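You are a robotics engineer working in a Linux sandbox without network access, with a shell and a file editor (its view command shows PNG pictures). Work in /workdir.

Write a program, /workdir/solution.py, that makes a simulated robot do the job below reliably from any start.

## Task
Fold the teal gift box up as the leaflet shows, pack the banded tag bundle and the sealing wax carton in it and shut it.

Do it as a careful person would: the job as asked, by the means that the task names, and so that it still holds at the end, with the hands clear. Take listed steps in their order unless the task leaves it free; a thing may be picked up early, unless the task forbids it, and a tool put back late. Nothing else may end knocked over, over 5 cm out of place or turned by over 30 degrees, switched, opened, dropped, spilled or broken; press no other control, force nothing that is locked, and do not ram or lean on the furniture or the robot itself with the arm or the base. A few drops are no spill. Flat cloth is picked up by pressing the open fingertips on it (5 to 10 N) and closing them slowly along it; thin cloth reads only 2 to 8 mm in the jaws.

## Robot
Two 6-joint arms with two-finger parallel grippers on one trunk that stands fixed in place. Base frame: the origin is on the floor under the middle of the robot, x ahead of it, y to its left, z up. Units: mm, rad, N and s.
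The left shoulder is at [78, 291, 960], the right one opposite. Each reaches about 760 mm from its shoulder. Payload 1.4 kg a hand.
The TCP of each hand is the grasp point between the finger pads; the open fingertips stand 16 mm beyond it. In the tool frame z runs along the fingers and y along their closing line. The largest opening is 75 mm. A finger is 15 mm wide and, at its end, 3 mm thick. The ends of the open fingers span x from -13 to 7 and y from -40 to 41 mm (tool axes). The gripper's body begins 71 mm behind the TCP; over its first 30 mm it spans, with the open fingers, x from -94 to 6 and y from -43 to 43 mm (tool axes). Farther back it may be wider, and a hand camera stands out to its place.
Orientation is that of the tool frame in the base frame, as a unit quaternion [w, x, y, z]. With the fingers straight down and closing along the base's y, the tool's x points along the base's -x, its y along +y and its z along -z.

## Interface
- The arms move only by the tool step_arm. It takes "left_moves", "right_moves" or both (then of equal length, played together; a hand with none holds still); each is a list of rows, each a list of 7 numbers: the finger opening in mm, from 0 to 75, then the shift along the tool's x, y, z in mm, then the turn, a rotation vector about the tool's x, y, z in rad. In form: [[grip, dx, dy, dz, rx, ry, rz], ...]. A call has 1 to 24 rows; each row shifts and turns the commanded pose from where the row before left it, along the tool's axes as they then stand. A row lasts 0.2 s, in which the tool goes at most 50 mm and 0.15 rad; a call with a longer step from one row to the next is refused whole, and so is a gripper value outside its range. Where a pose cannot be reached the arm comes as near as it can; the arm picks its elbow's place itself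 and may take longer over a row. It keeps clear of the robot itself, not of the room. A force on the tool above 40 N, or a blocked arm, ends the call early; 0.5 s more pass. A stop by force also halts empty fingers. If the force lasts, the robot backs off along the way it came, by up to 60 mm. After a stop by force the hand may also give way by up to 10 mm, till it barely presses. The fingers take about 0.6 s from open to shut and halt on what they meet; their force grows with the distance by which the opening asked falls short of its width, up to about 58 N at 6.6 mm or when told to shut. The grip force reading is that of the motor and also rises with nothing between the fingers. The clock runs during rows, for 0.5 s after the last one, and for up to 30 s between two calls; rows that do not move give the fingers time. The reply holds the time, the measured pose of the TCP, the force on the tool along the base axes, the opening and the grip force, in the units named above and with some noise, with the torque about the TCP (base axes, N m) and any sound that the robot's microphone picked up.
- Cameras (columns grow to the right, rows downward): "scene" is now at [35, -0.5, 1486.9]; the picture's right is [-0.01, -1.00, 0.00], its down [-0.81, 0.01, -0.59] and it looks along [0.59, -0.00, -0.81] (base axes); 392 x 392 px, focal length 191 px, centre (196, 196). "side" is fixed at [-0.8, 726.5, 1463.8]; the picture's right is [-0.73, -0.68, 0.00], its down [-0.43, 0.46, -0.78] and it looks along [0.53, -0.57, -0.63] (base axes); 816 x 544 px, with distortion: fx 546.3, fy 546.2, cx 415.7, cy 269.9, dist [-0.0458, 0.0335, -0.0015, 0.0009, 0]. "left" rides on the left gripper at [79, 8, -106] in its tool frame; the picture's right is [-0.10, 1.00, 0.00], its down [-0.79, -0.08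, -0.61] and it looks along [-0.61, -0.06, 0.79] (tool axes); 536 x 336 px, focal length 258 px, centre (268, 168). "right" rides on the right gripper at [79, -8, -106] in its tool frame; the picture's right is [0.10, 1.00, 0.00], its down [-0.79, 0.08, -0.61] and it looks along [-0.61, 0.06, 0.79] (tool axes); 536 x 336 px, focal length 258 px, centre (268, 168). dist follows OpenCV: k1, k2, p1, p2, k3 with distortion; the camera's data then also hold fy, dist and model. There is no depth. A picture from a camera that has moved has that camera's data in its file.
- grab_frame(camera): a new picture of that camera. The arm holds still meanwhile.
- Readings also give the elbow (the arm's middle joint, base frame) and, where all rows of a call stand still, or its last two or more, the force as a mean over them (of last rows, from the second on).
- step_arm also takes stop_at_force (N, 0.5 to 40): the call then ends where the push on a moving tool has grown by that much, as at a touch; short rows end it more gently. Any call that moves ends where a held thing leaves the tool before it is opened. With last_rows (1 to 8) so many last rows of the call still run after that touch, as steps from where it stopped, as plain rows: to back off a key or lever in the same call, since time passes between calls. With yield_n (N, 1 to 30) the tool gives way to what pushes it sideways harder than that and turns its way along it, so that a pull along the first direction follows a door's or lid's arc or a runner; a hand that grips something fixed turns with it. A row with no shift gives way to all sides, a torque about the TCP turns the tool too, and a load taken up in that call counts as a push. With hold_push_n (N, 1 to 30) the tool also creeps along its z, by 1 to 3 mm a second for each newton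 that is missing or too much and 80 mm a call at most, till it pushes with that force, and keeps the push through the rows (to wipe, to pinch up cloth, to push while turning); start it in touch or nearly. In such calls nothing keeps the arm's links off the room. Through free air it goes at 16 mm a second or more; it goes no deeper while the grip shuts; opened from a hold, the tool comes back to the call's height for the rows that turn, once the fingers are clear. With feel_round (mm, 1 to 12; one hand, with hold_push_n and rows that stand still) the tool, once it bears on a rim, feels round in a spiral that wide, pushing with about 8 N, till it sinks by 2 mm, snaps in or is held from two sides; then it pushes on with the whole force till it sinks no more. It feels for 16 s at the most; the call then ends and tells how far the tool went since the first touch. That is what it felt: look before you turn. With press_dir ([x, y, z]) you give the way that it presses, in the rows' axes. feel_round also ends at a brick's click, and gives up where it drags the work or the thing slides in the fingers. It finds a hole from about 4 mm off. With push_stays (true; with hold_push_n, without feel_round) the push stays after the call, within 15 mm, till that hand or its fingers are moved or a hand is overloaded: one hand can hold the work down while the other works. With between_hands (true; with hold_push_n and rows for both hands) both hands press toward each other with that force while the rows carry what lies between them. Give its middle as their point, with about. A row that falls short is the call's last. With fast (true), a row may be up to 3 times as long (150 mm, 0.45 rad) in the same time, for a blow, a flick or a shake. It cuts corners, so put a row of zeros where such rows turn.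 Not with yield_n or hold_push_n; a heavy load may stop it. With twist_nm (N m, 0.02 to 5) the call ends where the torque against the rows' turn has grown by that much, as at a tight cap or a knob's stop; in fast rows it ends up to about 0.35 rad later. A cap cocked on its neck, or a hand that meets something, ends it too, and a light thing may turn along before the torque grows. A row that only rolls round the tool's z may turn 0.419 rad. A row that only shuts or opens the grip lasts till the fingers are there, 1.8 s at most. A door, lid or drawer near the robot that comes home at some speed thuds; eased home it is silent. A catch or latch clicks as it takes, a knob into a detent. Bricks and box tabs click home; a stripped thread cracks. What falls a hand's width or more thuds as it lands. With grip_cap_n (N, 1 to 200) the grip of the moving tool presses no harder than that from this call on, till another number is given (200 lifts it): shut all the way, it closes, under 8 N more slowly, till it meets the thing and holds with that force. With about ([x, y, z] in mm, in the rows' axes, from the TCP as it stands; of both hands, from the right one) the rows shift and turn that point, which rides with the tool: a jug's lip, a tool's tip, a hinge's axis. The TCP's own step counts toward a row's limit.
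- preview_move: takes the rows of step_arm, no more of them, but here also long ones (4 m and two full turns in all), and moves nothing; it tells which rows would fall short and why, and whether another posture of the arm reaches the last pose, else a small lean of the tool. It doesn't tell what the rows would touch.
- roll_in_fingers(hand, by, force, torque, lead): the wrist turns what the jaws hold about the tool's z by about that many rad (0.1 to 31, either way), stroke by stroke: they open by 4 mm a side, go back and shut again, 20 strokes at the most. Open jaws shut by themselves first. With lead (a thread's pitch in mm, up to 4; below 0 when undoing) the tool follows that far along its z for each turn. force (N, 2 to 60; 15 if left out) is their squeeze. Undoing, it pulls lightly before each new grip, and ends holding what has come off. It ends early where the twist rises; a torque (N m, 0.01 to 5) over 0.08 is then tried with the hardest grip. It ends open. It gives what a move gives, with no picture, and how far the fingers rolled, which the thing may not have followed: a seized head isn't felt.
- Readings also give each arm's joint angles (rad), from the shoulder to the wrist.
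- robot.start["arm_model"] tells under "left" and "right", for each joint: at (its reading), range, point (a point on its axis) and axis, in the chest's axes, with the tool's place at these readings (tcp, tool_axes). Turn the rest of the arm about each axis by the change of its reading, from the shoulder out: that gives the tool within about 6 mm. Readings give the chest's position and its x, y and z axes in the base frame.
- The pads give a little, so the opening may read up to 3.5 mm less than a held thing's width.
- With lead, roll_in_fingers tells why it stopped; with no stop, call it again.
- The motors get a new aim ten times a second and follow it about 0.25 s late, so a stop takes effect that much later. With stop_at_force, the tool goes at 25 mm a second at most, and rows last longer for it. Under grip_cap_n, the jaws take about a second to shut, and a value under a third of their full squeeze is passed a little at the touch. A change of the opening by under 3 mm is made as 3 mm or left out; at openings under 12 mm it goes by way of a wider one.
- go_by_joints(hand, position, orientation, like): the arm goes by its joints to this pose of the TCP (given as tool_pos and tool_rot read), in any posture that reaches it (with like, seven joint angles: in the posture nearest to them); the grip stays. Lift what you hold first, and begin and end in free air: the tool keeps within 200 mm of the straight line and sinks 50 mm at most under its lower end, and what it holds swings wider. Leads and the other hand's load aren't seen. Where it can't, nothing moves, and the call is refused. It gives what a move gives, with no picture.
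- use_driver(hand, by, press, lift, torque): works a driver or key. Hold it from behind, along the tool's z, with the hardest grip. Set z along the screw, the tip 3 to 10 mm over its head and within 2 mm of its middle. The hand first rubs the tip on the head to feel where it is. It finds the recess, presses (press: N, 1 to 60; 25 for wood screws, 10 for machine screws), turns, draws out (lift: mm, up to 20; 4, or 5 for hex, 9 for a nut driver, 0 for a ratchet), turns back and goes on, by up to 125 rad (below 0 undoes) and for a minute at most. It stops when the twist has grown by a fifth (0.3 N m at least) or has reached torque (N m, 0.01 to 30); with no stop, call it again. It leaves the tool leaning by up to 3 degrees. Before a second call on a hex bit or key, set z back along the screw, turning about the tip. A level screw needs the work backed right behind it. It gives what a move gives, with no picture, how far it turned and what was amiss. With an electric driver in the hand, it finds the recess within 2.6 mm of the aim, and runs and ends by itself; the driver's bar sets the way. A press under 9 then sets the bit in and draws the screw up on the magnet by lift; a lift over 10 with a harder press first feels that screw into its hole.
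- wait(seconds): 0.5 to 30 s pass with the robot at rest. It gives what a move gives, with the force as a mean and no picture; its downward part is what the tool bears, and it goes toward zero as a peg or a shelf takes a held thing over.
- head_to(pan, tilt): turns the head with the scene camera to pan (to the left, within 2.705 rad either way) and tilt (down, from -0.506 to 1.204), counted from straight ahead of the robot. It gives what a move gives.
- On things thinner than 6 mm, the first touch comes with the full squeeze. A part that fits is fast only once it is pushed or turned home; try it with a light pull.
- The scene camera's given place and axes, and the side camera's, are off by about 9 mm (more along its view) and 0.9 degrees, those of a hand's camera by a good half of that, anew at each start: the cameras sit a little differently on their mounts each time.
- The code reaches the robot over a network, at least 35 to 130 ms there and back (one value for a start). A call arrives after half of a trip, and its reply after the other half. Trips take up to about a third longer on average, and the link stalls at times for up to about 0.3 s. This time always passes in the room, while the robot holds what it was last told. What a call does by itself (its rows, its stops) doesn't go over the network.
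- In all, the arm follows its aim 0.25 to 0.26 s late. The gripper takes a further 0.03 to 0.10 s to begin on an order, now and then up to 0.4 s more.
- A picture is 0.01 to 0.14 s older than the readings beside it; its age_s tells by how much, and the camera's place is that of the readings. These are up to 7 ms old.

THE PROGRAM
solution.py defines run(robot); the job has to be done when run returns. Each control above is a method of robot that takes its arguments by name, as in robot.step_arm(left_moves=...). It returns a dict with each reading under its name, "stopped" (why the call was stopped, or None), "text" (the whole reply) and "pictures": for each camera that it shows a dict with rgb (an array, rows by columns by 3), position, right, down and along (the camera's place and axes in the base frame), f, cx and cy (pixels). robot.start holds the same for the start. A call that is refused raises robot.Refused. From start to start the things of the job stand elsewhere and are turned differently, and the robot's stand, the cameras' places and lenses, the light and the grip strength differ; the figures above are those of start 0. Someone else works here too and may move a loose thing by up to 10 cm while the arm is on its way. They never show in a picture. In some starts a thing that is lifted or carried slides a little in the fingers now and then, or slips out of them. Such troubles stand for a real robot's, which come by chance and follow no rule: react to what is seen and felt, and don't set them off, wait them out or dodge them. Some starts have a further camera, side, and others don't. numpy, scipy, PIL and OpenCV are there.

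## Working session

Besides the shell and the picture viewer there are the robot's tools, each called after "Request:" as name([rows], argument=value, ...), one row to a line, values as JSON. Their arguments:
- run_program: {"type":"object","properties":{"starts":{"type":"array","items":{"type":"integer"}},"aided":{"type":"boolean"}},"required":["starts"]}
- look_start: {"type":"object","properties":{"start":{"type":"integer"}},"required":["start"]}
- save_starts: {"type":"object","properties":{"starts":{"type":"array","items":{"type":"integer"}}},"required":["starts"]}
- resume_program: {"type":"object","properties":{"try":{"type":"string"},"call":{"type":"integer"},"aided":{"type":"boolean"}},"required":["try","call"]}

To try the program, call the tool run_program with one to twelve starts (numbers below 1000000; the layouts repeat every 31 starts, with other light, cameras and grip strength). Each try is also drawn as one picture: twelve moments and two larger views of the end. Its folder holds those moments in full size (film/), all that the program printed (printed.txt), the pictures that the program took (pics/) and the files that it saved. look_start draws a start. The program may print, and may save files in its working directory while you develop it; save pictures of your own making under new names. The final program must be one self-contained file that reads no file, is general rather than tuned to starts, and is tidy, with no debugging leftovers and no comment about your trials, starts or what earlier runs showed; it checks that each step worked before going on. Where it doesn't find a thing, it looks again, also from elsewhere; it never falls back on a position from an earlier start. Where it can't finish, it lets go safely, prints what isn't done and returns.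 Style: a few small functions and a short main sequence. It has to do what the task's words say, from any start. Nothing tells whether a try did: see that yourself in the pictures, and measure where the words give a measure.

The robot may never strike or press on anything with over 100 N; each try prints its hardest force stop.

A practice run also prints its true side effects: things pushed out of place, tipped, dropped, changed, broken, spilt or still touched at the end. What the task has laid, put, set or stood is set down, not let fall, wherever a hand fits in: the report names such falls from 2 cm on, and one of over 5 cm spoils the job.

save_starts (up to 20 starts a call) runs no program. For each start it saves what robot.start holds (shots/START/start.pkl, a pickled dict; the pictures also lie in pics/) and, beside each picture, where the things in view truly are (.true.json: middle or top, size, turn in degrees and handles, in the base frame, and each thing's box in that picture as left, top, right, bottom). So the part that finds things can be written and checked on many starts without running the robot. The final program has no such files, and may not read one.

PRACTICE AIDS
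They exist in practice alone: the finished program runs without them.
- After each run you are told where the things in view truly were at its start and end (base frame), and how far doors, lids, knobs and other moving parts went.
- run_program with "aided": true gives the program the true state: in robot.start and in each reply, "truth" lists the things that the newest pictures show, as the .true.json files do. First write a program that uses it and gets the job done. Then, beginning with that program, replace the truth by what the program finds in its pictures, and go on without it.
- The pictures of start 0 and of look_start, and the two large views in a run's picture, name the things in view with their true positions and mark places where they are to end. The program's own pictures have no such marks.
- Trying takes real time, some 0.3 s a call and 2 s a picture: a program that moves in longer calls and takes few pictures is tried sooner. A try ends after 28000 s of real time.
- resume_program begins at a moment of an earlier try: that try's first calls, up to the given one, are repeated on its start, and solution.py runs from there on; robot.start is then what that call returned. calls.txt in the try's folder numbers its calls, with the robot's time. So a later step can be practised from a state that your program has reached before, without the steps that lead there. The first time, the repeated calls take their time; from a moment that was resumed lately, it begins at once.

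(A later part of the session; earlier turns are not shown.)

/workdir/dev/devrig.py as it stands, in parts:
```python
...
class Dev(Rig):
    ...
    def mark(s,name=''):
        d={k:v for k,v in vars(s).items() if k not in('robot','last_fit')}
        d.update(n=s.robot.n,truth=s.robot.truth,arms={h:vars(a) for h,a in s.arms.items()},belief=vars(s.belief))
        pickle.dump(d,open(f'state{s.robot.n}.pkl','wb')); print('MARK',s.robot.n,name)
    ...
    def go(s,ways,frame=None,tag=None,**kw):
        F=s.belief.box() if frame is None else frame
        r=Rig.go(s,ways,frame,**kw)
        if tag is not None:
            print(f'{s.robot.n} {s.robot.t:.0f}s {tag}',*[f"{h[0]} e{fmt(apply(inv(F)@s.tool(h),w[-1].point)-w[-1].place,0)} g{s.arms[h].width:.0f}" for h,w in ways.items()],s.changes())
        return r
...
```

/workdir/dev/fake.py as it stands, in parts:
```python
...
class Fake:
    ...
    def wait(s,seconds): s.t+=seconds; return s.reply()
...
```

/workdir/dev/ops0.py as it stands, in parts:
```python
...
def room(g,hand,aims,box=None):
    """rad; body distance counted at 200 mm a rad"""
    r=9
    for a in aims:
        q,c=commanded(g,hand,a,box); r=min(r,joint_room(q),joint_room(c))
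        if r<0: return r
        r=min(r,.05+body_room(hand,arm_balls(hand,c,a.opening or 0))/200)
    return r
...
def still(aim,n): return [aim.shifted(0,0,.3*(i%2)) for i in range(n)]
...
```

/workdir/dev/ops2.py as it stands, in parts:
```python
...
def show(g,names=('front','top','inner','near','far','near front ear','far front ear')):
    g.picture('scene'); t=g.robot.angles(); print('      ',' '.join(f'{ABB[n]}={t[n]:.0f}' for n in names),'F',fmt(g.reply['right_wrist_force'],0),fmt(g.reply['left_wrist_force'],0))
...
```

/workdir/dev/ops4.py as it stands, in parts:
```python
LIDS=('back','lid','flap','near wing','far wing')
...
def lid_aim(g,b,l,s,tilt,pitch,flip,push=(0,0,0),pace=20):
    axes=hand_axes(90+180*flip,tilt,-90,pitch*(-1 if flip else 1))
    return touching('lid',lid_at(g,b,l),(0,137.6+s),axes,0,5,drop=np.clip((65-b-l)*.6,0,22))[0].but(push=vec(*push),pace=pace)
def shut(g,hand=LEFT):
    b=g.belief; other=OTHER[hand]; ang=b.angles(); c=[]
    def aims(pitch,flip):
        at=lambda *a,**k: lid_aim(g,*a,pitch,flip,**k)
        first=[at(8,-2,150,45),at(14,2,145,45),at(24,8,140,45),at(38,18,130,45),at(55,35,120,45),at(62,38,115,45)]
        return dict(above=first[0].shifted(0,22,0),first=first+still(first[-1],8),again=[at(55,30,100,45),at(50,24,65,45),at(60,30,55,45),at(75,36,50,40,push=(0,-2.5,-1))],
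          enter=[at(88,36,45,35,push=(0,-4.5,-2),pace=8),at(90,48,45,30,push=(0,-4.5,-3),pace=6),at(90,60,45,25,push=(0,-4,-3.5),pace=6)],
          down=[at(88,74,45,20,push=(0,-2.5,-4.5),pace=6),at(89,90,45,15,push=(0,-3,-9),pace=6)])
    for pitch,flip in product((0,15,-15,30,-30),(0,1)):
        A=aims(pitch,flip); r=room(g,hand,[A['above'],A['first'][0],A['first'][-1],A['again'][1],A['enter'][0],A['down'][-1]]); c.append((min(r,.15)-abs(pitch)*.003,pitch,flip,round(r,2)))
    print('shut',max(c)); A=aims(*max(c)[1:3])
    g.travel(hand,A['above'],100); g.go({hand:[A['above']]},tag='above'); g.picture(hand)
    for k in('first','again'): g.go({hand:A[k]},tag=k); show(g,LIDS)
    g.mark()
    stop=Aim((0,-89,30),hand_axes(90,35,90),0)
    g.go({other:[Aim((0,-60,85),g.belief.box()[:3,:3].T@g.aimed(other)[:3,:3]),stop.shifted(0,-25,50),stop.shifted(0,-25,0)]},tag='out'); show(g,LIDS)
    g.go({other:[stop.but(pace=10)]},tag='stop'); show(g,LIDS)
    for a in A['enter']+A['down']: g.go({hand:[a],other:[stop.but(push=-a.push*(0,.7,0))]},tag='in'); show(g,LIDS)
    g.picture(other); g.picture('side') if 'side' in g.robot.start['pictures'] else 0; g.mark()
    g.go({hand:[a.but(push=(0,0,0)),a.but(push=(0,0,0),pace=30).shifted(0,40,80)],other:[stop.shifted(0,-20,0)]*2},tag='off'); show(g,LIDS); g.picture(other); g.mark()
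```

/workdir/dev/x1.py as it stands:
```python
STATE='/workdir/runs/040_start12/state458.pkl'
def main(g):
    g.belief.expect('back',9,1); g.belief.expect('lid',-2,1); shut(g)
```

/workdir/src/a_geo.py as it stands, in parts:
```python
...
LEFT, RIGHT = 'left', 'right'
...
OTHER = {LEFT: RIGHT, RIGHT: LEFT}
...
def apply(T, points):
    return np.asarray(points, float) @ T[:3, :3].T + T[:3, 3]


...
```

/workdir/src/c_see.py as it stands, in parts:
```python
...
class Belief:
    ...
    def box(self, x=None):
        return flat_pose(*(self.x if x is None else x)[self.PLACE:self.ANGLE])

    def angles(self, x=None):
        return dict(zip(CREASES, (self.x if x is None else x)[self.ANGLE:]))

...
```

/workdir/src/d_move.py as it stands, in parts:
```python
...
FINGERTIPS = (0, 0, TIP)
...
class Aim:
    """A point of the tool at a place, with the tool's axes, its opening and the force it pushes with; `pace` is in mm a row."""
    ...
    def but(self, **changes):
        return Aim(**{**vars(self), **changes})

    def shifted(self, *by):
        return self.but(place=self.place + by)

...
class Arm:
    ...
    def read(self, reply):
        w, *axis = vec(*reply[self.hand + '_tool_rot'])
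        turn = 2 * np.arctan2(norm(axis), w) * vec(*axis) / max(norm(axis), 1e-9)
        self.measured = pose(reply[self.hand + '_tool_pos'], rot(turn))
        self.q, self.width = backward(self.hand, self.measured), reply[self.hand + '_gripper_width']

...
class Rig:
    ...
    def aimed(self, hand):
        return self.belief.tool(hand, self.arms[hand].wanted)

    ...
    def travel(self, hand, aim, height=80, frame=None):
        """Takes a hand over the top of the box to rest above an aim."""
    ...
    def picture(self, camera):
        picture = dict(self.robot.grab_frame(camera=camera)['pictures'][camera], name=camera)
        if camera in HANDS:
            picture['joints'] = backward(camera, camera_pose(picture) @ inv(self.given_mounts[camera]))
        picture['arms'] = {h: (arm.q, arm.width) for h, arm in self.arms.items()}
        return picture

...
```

Request:
resume_program(try="040_start12", call=458, aided=true)

```text
start 12: the program ran to its end; ended at 884 s after 26 calls; force stops 0; side effects: order board was pushed out of place; picture: runs/041_start12/film.png
truly, at the start (base frame, mm): teal gift box middle [427.0, 179.0, 751.0], turned 8.0 degrees; banded tag bundle middle [447.0, -126.0, 764.0], turned 102.0 degrees; teal gift box inside top [426.0, 181.0, 753.0], turned 8.0 degrees; sealing wax carton middle [348.0, -142.0, 764.0], turned 95.0 degrees; teal gift box left side middle [308.0, 161.0, 751.0], turned to 0.0 degrees (shut 90.0, open 0.0); teal gift box left front ear middle [325.0, 50.0, 751.0], turned to -0.0 degrees (shut 90.0, open 0.0); teal gift box left back ear middle [292.0, 272.0, 751.0], turned to 0.0 degrees (shut 90.0, open 0.0); teal gift box front wall middle [443.0, 68.0, 751.0],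 turned to -0.0 degrees (shut 90.0, open 0.0); teal gift box back wall middle [410.0, 290.0, 751.0], turned to 0.0 degrees (shut 90.0, open 0.0); teal gift box wall top middle [447.0, 39.0, 751.0], turned to -0.0 degrees (shut 90.0, open 0.0); teal gift box inner wall middle [452.0, 11.0, 751.0], turned to 0.0 degrees (shut 90.0, open 0.0); teal gift box left lid wing middle [286.0, 383.0, 751.0], turned to 0.0 degrees (shut 90.0, open 0.0); teal gift box right side middle [545.0, 196.0, 751.0], turned to 0.0 degrees (shut 90.0, open 0.0); teal gift box lid middle [395.0, 396.0, 751.0], turned to 0.0 degrees (shut 90.0, open 0.0); teal gift box right front ear middle [561.0, 85.0, 751.0], turned to -0.0 degrees (shut 90.0, open 0.0); teal gift box right back ear middle [529.0, 307.0, 751.0], turned to 0.0 degrees (shut 90.0, open 0.0)
truly, at the end (base frame, mm): teal gift box middle [417.0, -78.0, 751.0], turned 1.0 degrees; banded tag bundle middle [436.0, -228.0, 764.0], turned 96.0 degrees; teal gift box inside top [417.0, -76.0, 753.0], turned 1.0 degrees; sealing wax carton middle [337.0, -233.0, 764.0], turned 88.0 degrees; teal gift box back wall middle [415.0, 30.0, 765.0], turned to 32.9 degrees (shut 90.0, open 0.0); teal gift box lid flap middle [411.0, 174.0, 882.0], turned to 100.9 degrees (shut 90.0, open 0.0); teal gift box right back ear middle [481.0, 8.0, 777.0], turned to 87.4 degrees (shut 90.0, open 0.0); teal gift box left back ear middle [350.0, 4.0, 777.0], turned to 89.4 degrees (shut 90.0, open 0.0); teal gift box lid middle [412.0, 120.0, 823.0], turned to -0.3 degrees (shut 90.0, open 0.0); teal gift box right side middle [512.0, -75.0, 777.0], turned to 89.2 degrees (shut 90.0, open 0.0); teal gift box right lid wing middle [500.0, 115.0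, 842.0], turned to 96.0 degrees (shut 90.0, open 0.0); teal gift box left side middle [323.0, -80.0, 777.0], turned to 89.5 degrees (shut 90.0, open 0.0); teal gift box left lid wing middle [322.0, 110.0, 842.0], turned to 86.0 degrees (shut 90.0, open 0.0); teal gift box inner wall middle [419.0, -157.0, 778.0], turned to 91.6 degrees (shut 90.0, open 0.0); teal gift box wall top middle [420.0, -161.0, 803.0], turned to 87.6 degrees (shut 90.0, open 0.0); teal gift box front wall middle [420.0, -165.0, 777.0], turned to 89.4 degrees (shut 90.0, open 0.0)
truly, parts that move: teal gift box left side turns from 90 (shut) to 0 (open) degrees: 0 at the start, 0 to 89.6 on the way, 89.5 at the end; teal gift box left front ear turns from 90 (shut) to 0 (open) degrees: -0 at the start, -0 to -0 on the way, -0 at the end; teal gift box left back ear turns from 90 (shut) to 0 (open) degrees: 0 at the start, 0 to 90.1 on the way, 89.4 at the end; teal gift box front wall turns from 90 (shut) to 0 (open) degrees: -0 at the start, -0 to 89.4 on the way, 89.4 at the end; teal gift box back wall turns from 90 (shut) to 0 (open) degrees: 0 at the start, -0.1 to 90.5 on the way, 32.9 at the end; teal gift box wall top turns from 90 (shut) to 0 (open) degrees: -0 at the start, -0 to 87.6 on the way, 87.6 at the end; teal gift box inner wall turns from 90 (shut) to 0 (open) degrees: 0 at the start, 0 to 91.6 on the way, 91.6 at the end; teal gift box left lid wing turns from 90 (shut) to 0 (open) degrees: 0 at the start, 0 to 153.8 on the way, 86 at the end
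shut (0.06, -30, 0, np.float64(0.37))
460 861s above l e[-4 0 -0] g0 back=9 lid=-2 flap=100
463 868s first l e[-0 2 -4] g0 back=81 lid=10
       back=81 lid=10 flap=100 nw=86 fw=96 F [-2 -2 14] [4 2 -1]
465 870s again l e[-5 -4 -3] g0 back=90 fbe=90
       back=90 lid=8 flap=100 nw=86 fw=96 F [-2 -2 14] [4 4 -1]
MARK 466 
467 873s out r e[1 -3 -2] g0 back=55 lid=2 fbe=88 box[434 30 1]
       back=55 lid=2 flap=100 nw=86 fw=96 F [-3 -1 3] [4 2 -2]
469 874s stop r e[0 -2 -0] g0 
       back=55 lid=2 flap=100 nw=86 fw=96 F [-4 -3 1] [4 2 -1]
471 876s in l e[-17 -19 -5] g0 r e[2 9 6] g0 back=61 box[431 28 3]
       back=61 lid=3 flap=100 nw=86 fw=96 F [-7 -4 2] [4 3 -2]
473 877s in l e[-13 -16 -4] g0 r e[2 9 6] g0 back=63 lid=4 box[432 24 3]
       back=63 lid=4 flap=100 nw=86 fw=96 F [-4 -2 1] [1 2 1]
475 878s in l e[-11 -13 -4] g0 r e[2 10 6] g0 back=61 box[431 0 3]
       back=61 lid=4 flap=100 nw=86 fw=96 F [1 0 2] [3 3 0]
477 880s in l e[-14 -5 -11] g0 r e[1 7 5] g0 back=53 box[425 -34 2]
       back=53 lid=3 flap=101 nw=86 fw=96 F [-7 -4 1] [-1 2 3]
479 882s in l e[-32 1 -24] g0 r e[1 7 5] g0 back=40 flap=104 box[417 -78 2]
       back=40 lid=4 flap=104 nw=86 fw=96 F [-4 -2 2] [-1 4 4]
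MARK 481 
482 883s off l e[-3 -0 -4] g0 r e[-1 -3 -7] g0 back=33 lid=-0 flap=101
       back=33 lid=-0 flap=101 nw=86 fw=96 F [2 1 -2] [-1 -2 -3]
MARK 484 
real 201
```

```bash
cd /workdir
python3 - <<'E'
s=open('/workdir/dev/ops4.py').read()
i=s.index('def shut(')
s=s[:i]+'''def shut(g,hand=LEFT):
    b=g.belief; other=OTHER[hand]; ang=b.angles(); c=[]
    def aims(pitch,flip):
        at=lambda *a,**k: lid_aim(g,*a,pitch,flip,**k)
        first=[at(8,-2,150,45),at(17,0,145,45),at(30,2,140,45),at(50,5,130,45),at(72,8,120,45),at(90,10,115,45),at(90,22,115,38),at(90,35,115,30)]
        return dict(above=first[0].shifted(0,22,0),first=first+still(first[-1],4),
          enter=[at(90,46,115,25,push=(0,-.5,-1),pace=10),at(90,60,115,18,push=(0,-.5,-1.5),pace=10)],
          down=[at(90,72,115,12,push=(0,-.5,-2),pace=10),at(90,82,115,8,push=(0,0,-3),pace=8),at(90,90,115,5,push=(0,0,-4),pace=6),at(90,90,115,5,push=(0,0,-10),pace=6)])
    for pitch,flip in product((0,15,-15,30,-30),(0,1)):
        A=aims(pitch,flip); r=room(g,hand,[A['above'],A['first'][0],A['first'][4],A['first'][-1],A['enter'][0],A['down'][-1]]); c.append((min(r,.15)-abs(pitch)*.003,pitch,flip,round(r,2)))
    print('shut',max(c)); A=aims(*max(c)[1:3])
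    g.travel(hand,A['above'],100); g.go({hand:[A['above']]},tag='above'); g.picture(hand)
    g.go({hand:A['first']},tag='first'); show(g,LIDS); g.mark()
    R=g.belief.box()[:3,:3].T@g.aimed(other)[:3,:3]; p=apply(inv(b.box())@g.aimed(other),FINGERTIPS)
    g.go({other:[Aim(p+(0,0,8),R),Aim((p[0],-60,70),R),Aim((p[0],-170,90),R)]},tag='out'); show(g,LIDS); g.mark()
    for a in A['enter']+A['down']: g.go({hand:[a]},tag='in'); show(g,LIDS)
    g.go({hand:still(a,10)}); g.picture(other); g.picture('side') if 'side' in g.robot.start['pictures'] else 0; g.mark()
    g.go({hand:[a.but(push=(0,0,0)),a.but(push=(0,0,0),pace=30).shifted(0,40,100)]},tag='off'); show(g,LIDS); g.robot.wait(seconds=3); show(g,LIDS); g.picture(other); g.mark()
'''
open('/workdir/dev/ops4.py','w').write(s)
E
dev/b.sh dev/ops0.py dev/ops1.py dev/ops2.py dev/ops3.py dev/ops4.py dev/x1.py;  python3 dev/fake.py 12 2>&1 | grep -v 'back=' | head -12
```

```text
built
shut (0.06, -30, 0, np.float64(0.37))
463 10s first l e[-2 -1 3] g0 
MARK 464 
465 13s out r e[0 -3 1] g0 
MARK 466 
467 14s in l e[-7 -1 -8] g0 
469 15s in l e[-4 -2 -5] g0 
471 16s in l e[-6 -1 -7] g0 
473 17s in l e[-11 4 -11] g0 
475 18s in l e[-15 5 -15] g0 
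477 19s in l e[-41 16 -35] g0 
MARK 481 
```

Request:
resume_program(try="040_start12", call=458, aided=true)

```text
start 12: the program ran to its end; ended at 887 s after 27 calls; force stops 0; side effects: gift box lid is still touched; picture: runs/042_start12/film.png
truly, at the start (base frame, mm): teal gift box middle [427.0, 179.0, 751.0], turned 8.0 degrees; banded tag bundle middle [447.0, -126.0, 764.0], turned 102.0 degrees; teal gift box inside top [426.0, 181.0, 753.0], turned 8.0 degrees; sealing wax carton middle [348.0, -142.0, 764.0], turned 95.0 degrees; teal gift box left side middle [308.0, 161.0, 751.0], turned to 0.0 degrees (shut 90.0, open 0.0); teal gift box left front ear middle [325.0, 50.0, 751.0], turned to -0.0 degrees (shut 90.0, open 0.0); teal gift box left back ear middle [292.0, 272.0, 751.0], turned to 0.0 degrees (shut 90.0, open 0.0); teal gift box front wall middle [443.0, 68.0, 751.0], turned to -0.0 degrees (shut 90.0, open 0.0); teal gift box back wall middle [410.0, 290.0, 751.0], turned to 0.0 degrees (shut 90.0, open 0.0); teal gift box wall top middle [447.0, 39.0, 751.0], turned to -0.0 degrees (shut 90.0, open 0.0); teal gift box inner wall middle [452.0, 11.0, 751.0], turned to 0.0 degrees (shut 90.0, open 0.0); teal gift box left lid wing middle [286.0, 383.0, 751.0], turned to 0.0 degrees (shut 90.0, open 0.0); teal gift box right side middle [545.0, 196.0, 751.0], turned to 0.0 degrees (shut 90.0, open 0.0); teal gift box lid middle [395.0, 396.0, 751.0], turned to 0.0 degrees (shut 90.0, open 0.0); teal gift box right front ear middle [561.0, 85.0, 751.0], turned to -0.0 degrees (shut 90.0, open 0.0); teal gift box right back ear middle [529.0, 307.0, 751.0], turned to 0.0 degrees (shut 90.0, open 0.0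)
truly, at the end (base frame, mm): teal gift box middle [436.0, 15.0, 752.0], turned 5.0 degrees; banded tag bundle middle [448.0, -136.0, 764.0], turned 99.0 degrees; teal gift box inside top [436.0, 16.0, 753.0], turned 5.0 degrees; sealing wax carton middle [349.0, -147.0, 764.0], turned 91.0 degrees; teal gift box lid middle [426.0, 122.0, 881.0], turned to 18.6 degrees (shut 90.0, open 0.0); teal gift box lid flap middle [428.0, 105.0, 959.0], turned to 100.5 degrees (shut 90.0, open 0.0); teal gift box wall top middle [443.0, -69.0, 803.0], turned to 87.6 degrees (shut 90.0, open 0.0); teal gift box inner wall middle [443.0, -65.0, 778.0], turned to 91.6 degrees (shut 90.0, open 0.0); teal gift box front wall middle [443.0, -72.0, 777.0], turned to 89.4 degrees (shut 90.0, open 0.0); teal gift box left front ear middle [378.0, -74.0, 777.0], turned to 89.6 degrees (shut 90.0, open 0.0); teal gift box right lid wing middle [515.0, 110.0, 885.0], turned to 96.0 degrees (shut 90.0, open 0.0); teal gift box left lid wing middle [337.0, 95.0, 885.0], turned to 86.0 degrees (shut 90.0, open 0.0); teal gift box left side middle [342.0, 6.0, 777.0], turned to 89.5 degrees (shut 90.0, open 0.0); teal gift box right front ear middle [508.0, -63.0, 777.0], turned to 89.6 degrees (shut 90.0, open 0.0); small order board middle [399.0, -143.0, 753.0], turned 95.0 degrees; teal gift box back wall middle [427.0, 110.0, 776.0], turned to 68.9 degrees (shut 90.0, open 0.0)
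truly, parts that move: teal gift box left side turns from 90 (shut) to 0 (open) degrees: 0 at the start, 0 to 89.5 on the way, 89.5 at the end; teal gift box left front ear turns from 90 (shut) to 0 (open) degrees: -0 at the start, -0 to 89.6 on the way, 89.6 at the end; teal gift box left back ear turns from 90 (shut) to 0 (open) degrees: 0 at the start, 0 to 90.1 on the way, 89.5 at the end; teal gift box front wall turns from 90 (shut) to 0 (open) degrees: -0 at the start, -0 to 89.4 on the way, 89.4 at the end; teal gift box back wall turns from 90 (shut) to 0 (open) degrees: 0 at the start, 0 to 90.5 on the way, 68.9 at the end; teal gift box wall top turns from 90 (shut) to 0 (open) degrees: -0 at the start, -0 to 87.6 on the way, 87.6 at the end; teal gift box inner wall turns from 90 (shut) to 0 (open) degrees: 0 at the start, 0 to 91.6 on the way, 91.6 at the end; teal gift box left lid wing turns from 90 (shut) to 0 (open) degrees: 0 at the start, 0 to 86.1 on the way, 86 at the end
shut (0.06, -30, 0, np.float64(0.37))
460 861s above l e[-2 1 0] g0 back=9 lid=-2 flap=100
463 868s first l e[3 6 -2] g0 back=90 lid=32
       back=90 lid=32 flap=100 nw=86 fw=96 F [-2 -3 15] [4 2 -1]
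MARK 464 
465 871s out r e[2 -2 1] g0 back=87 lid=22 fbe=89 box[436 98 -6]
       back=87 lid=22 flap=100 nw=86 fw=96 F [2 1 1] [3 1 -0]
MARK 466 
467 872s in l e[-5 1 -6] g0 back=70 lid=18 box[431 28 1]
       back=70 lid=18 flap=100 nw=86 fw=96 F [3 2 0] [-1 1 2]
469 874s in l e[-9 3 -9] g0 back=75 box[429 23 3]
       back=75 lid=19 flap=100 nw=86 fw=96 F [4 2 0] [-2 3 0]
471 875s in l e[-4 2 -2] g0 back=80 box[430 18 5]
       back=80 lid=20 flap=100 nw=86 fw=96 F [3 3 -0] [-4 2 4]
473 876s in l e[-6 6 -10] g0 back=85 lid=21
       back=85 lid=21 flap=100 nw=86 fw=96 F [3 3 -0] [-1 2 2]
475 878s in l e[-12 7 -13] g0 back=88
       back=88 lid=22 flap=100 nw=86 fw=96 F [3 2 0] [-2 2 1]
477 878s in l e[-34 16 -32] g0 box[432 15 6]
       back=88 lid=22 flap=100 nw=86 fw=96 F [3 2 -0] [4 -1 1]
MARK 480 
481 883s off l e[-3 0 -4] g0 back=69 lid=19 box[436 15 5]
       back=69 lid=19 flap=100 nw=86 fw=96 F [3 2 -0] [3 -1 -1]
       back=69 lid=19 flap=100 nw=86 fw=96 F [3 2 -0] [3 -1 -1]
MARK 485 
real 209
```

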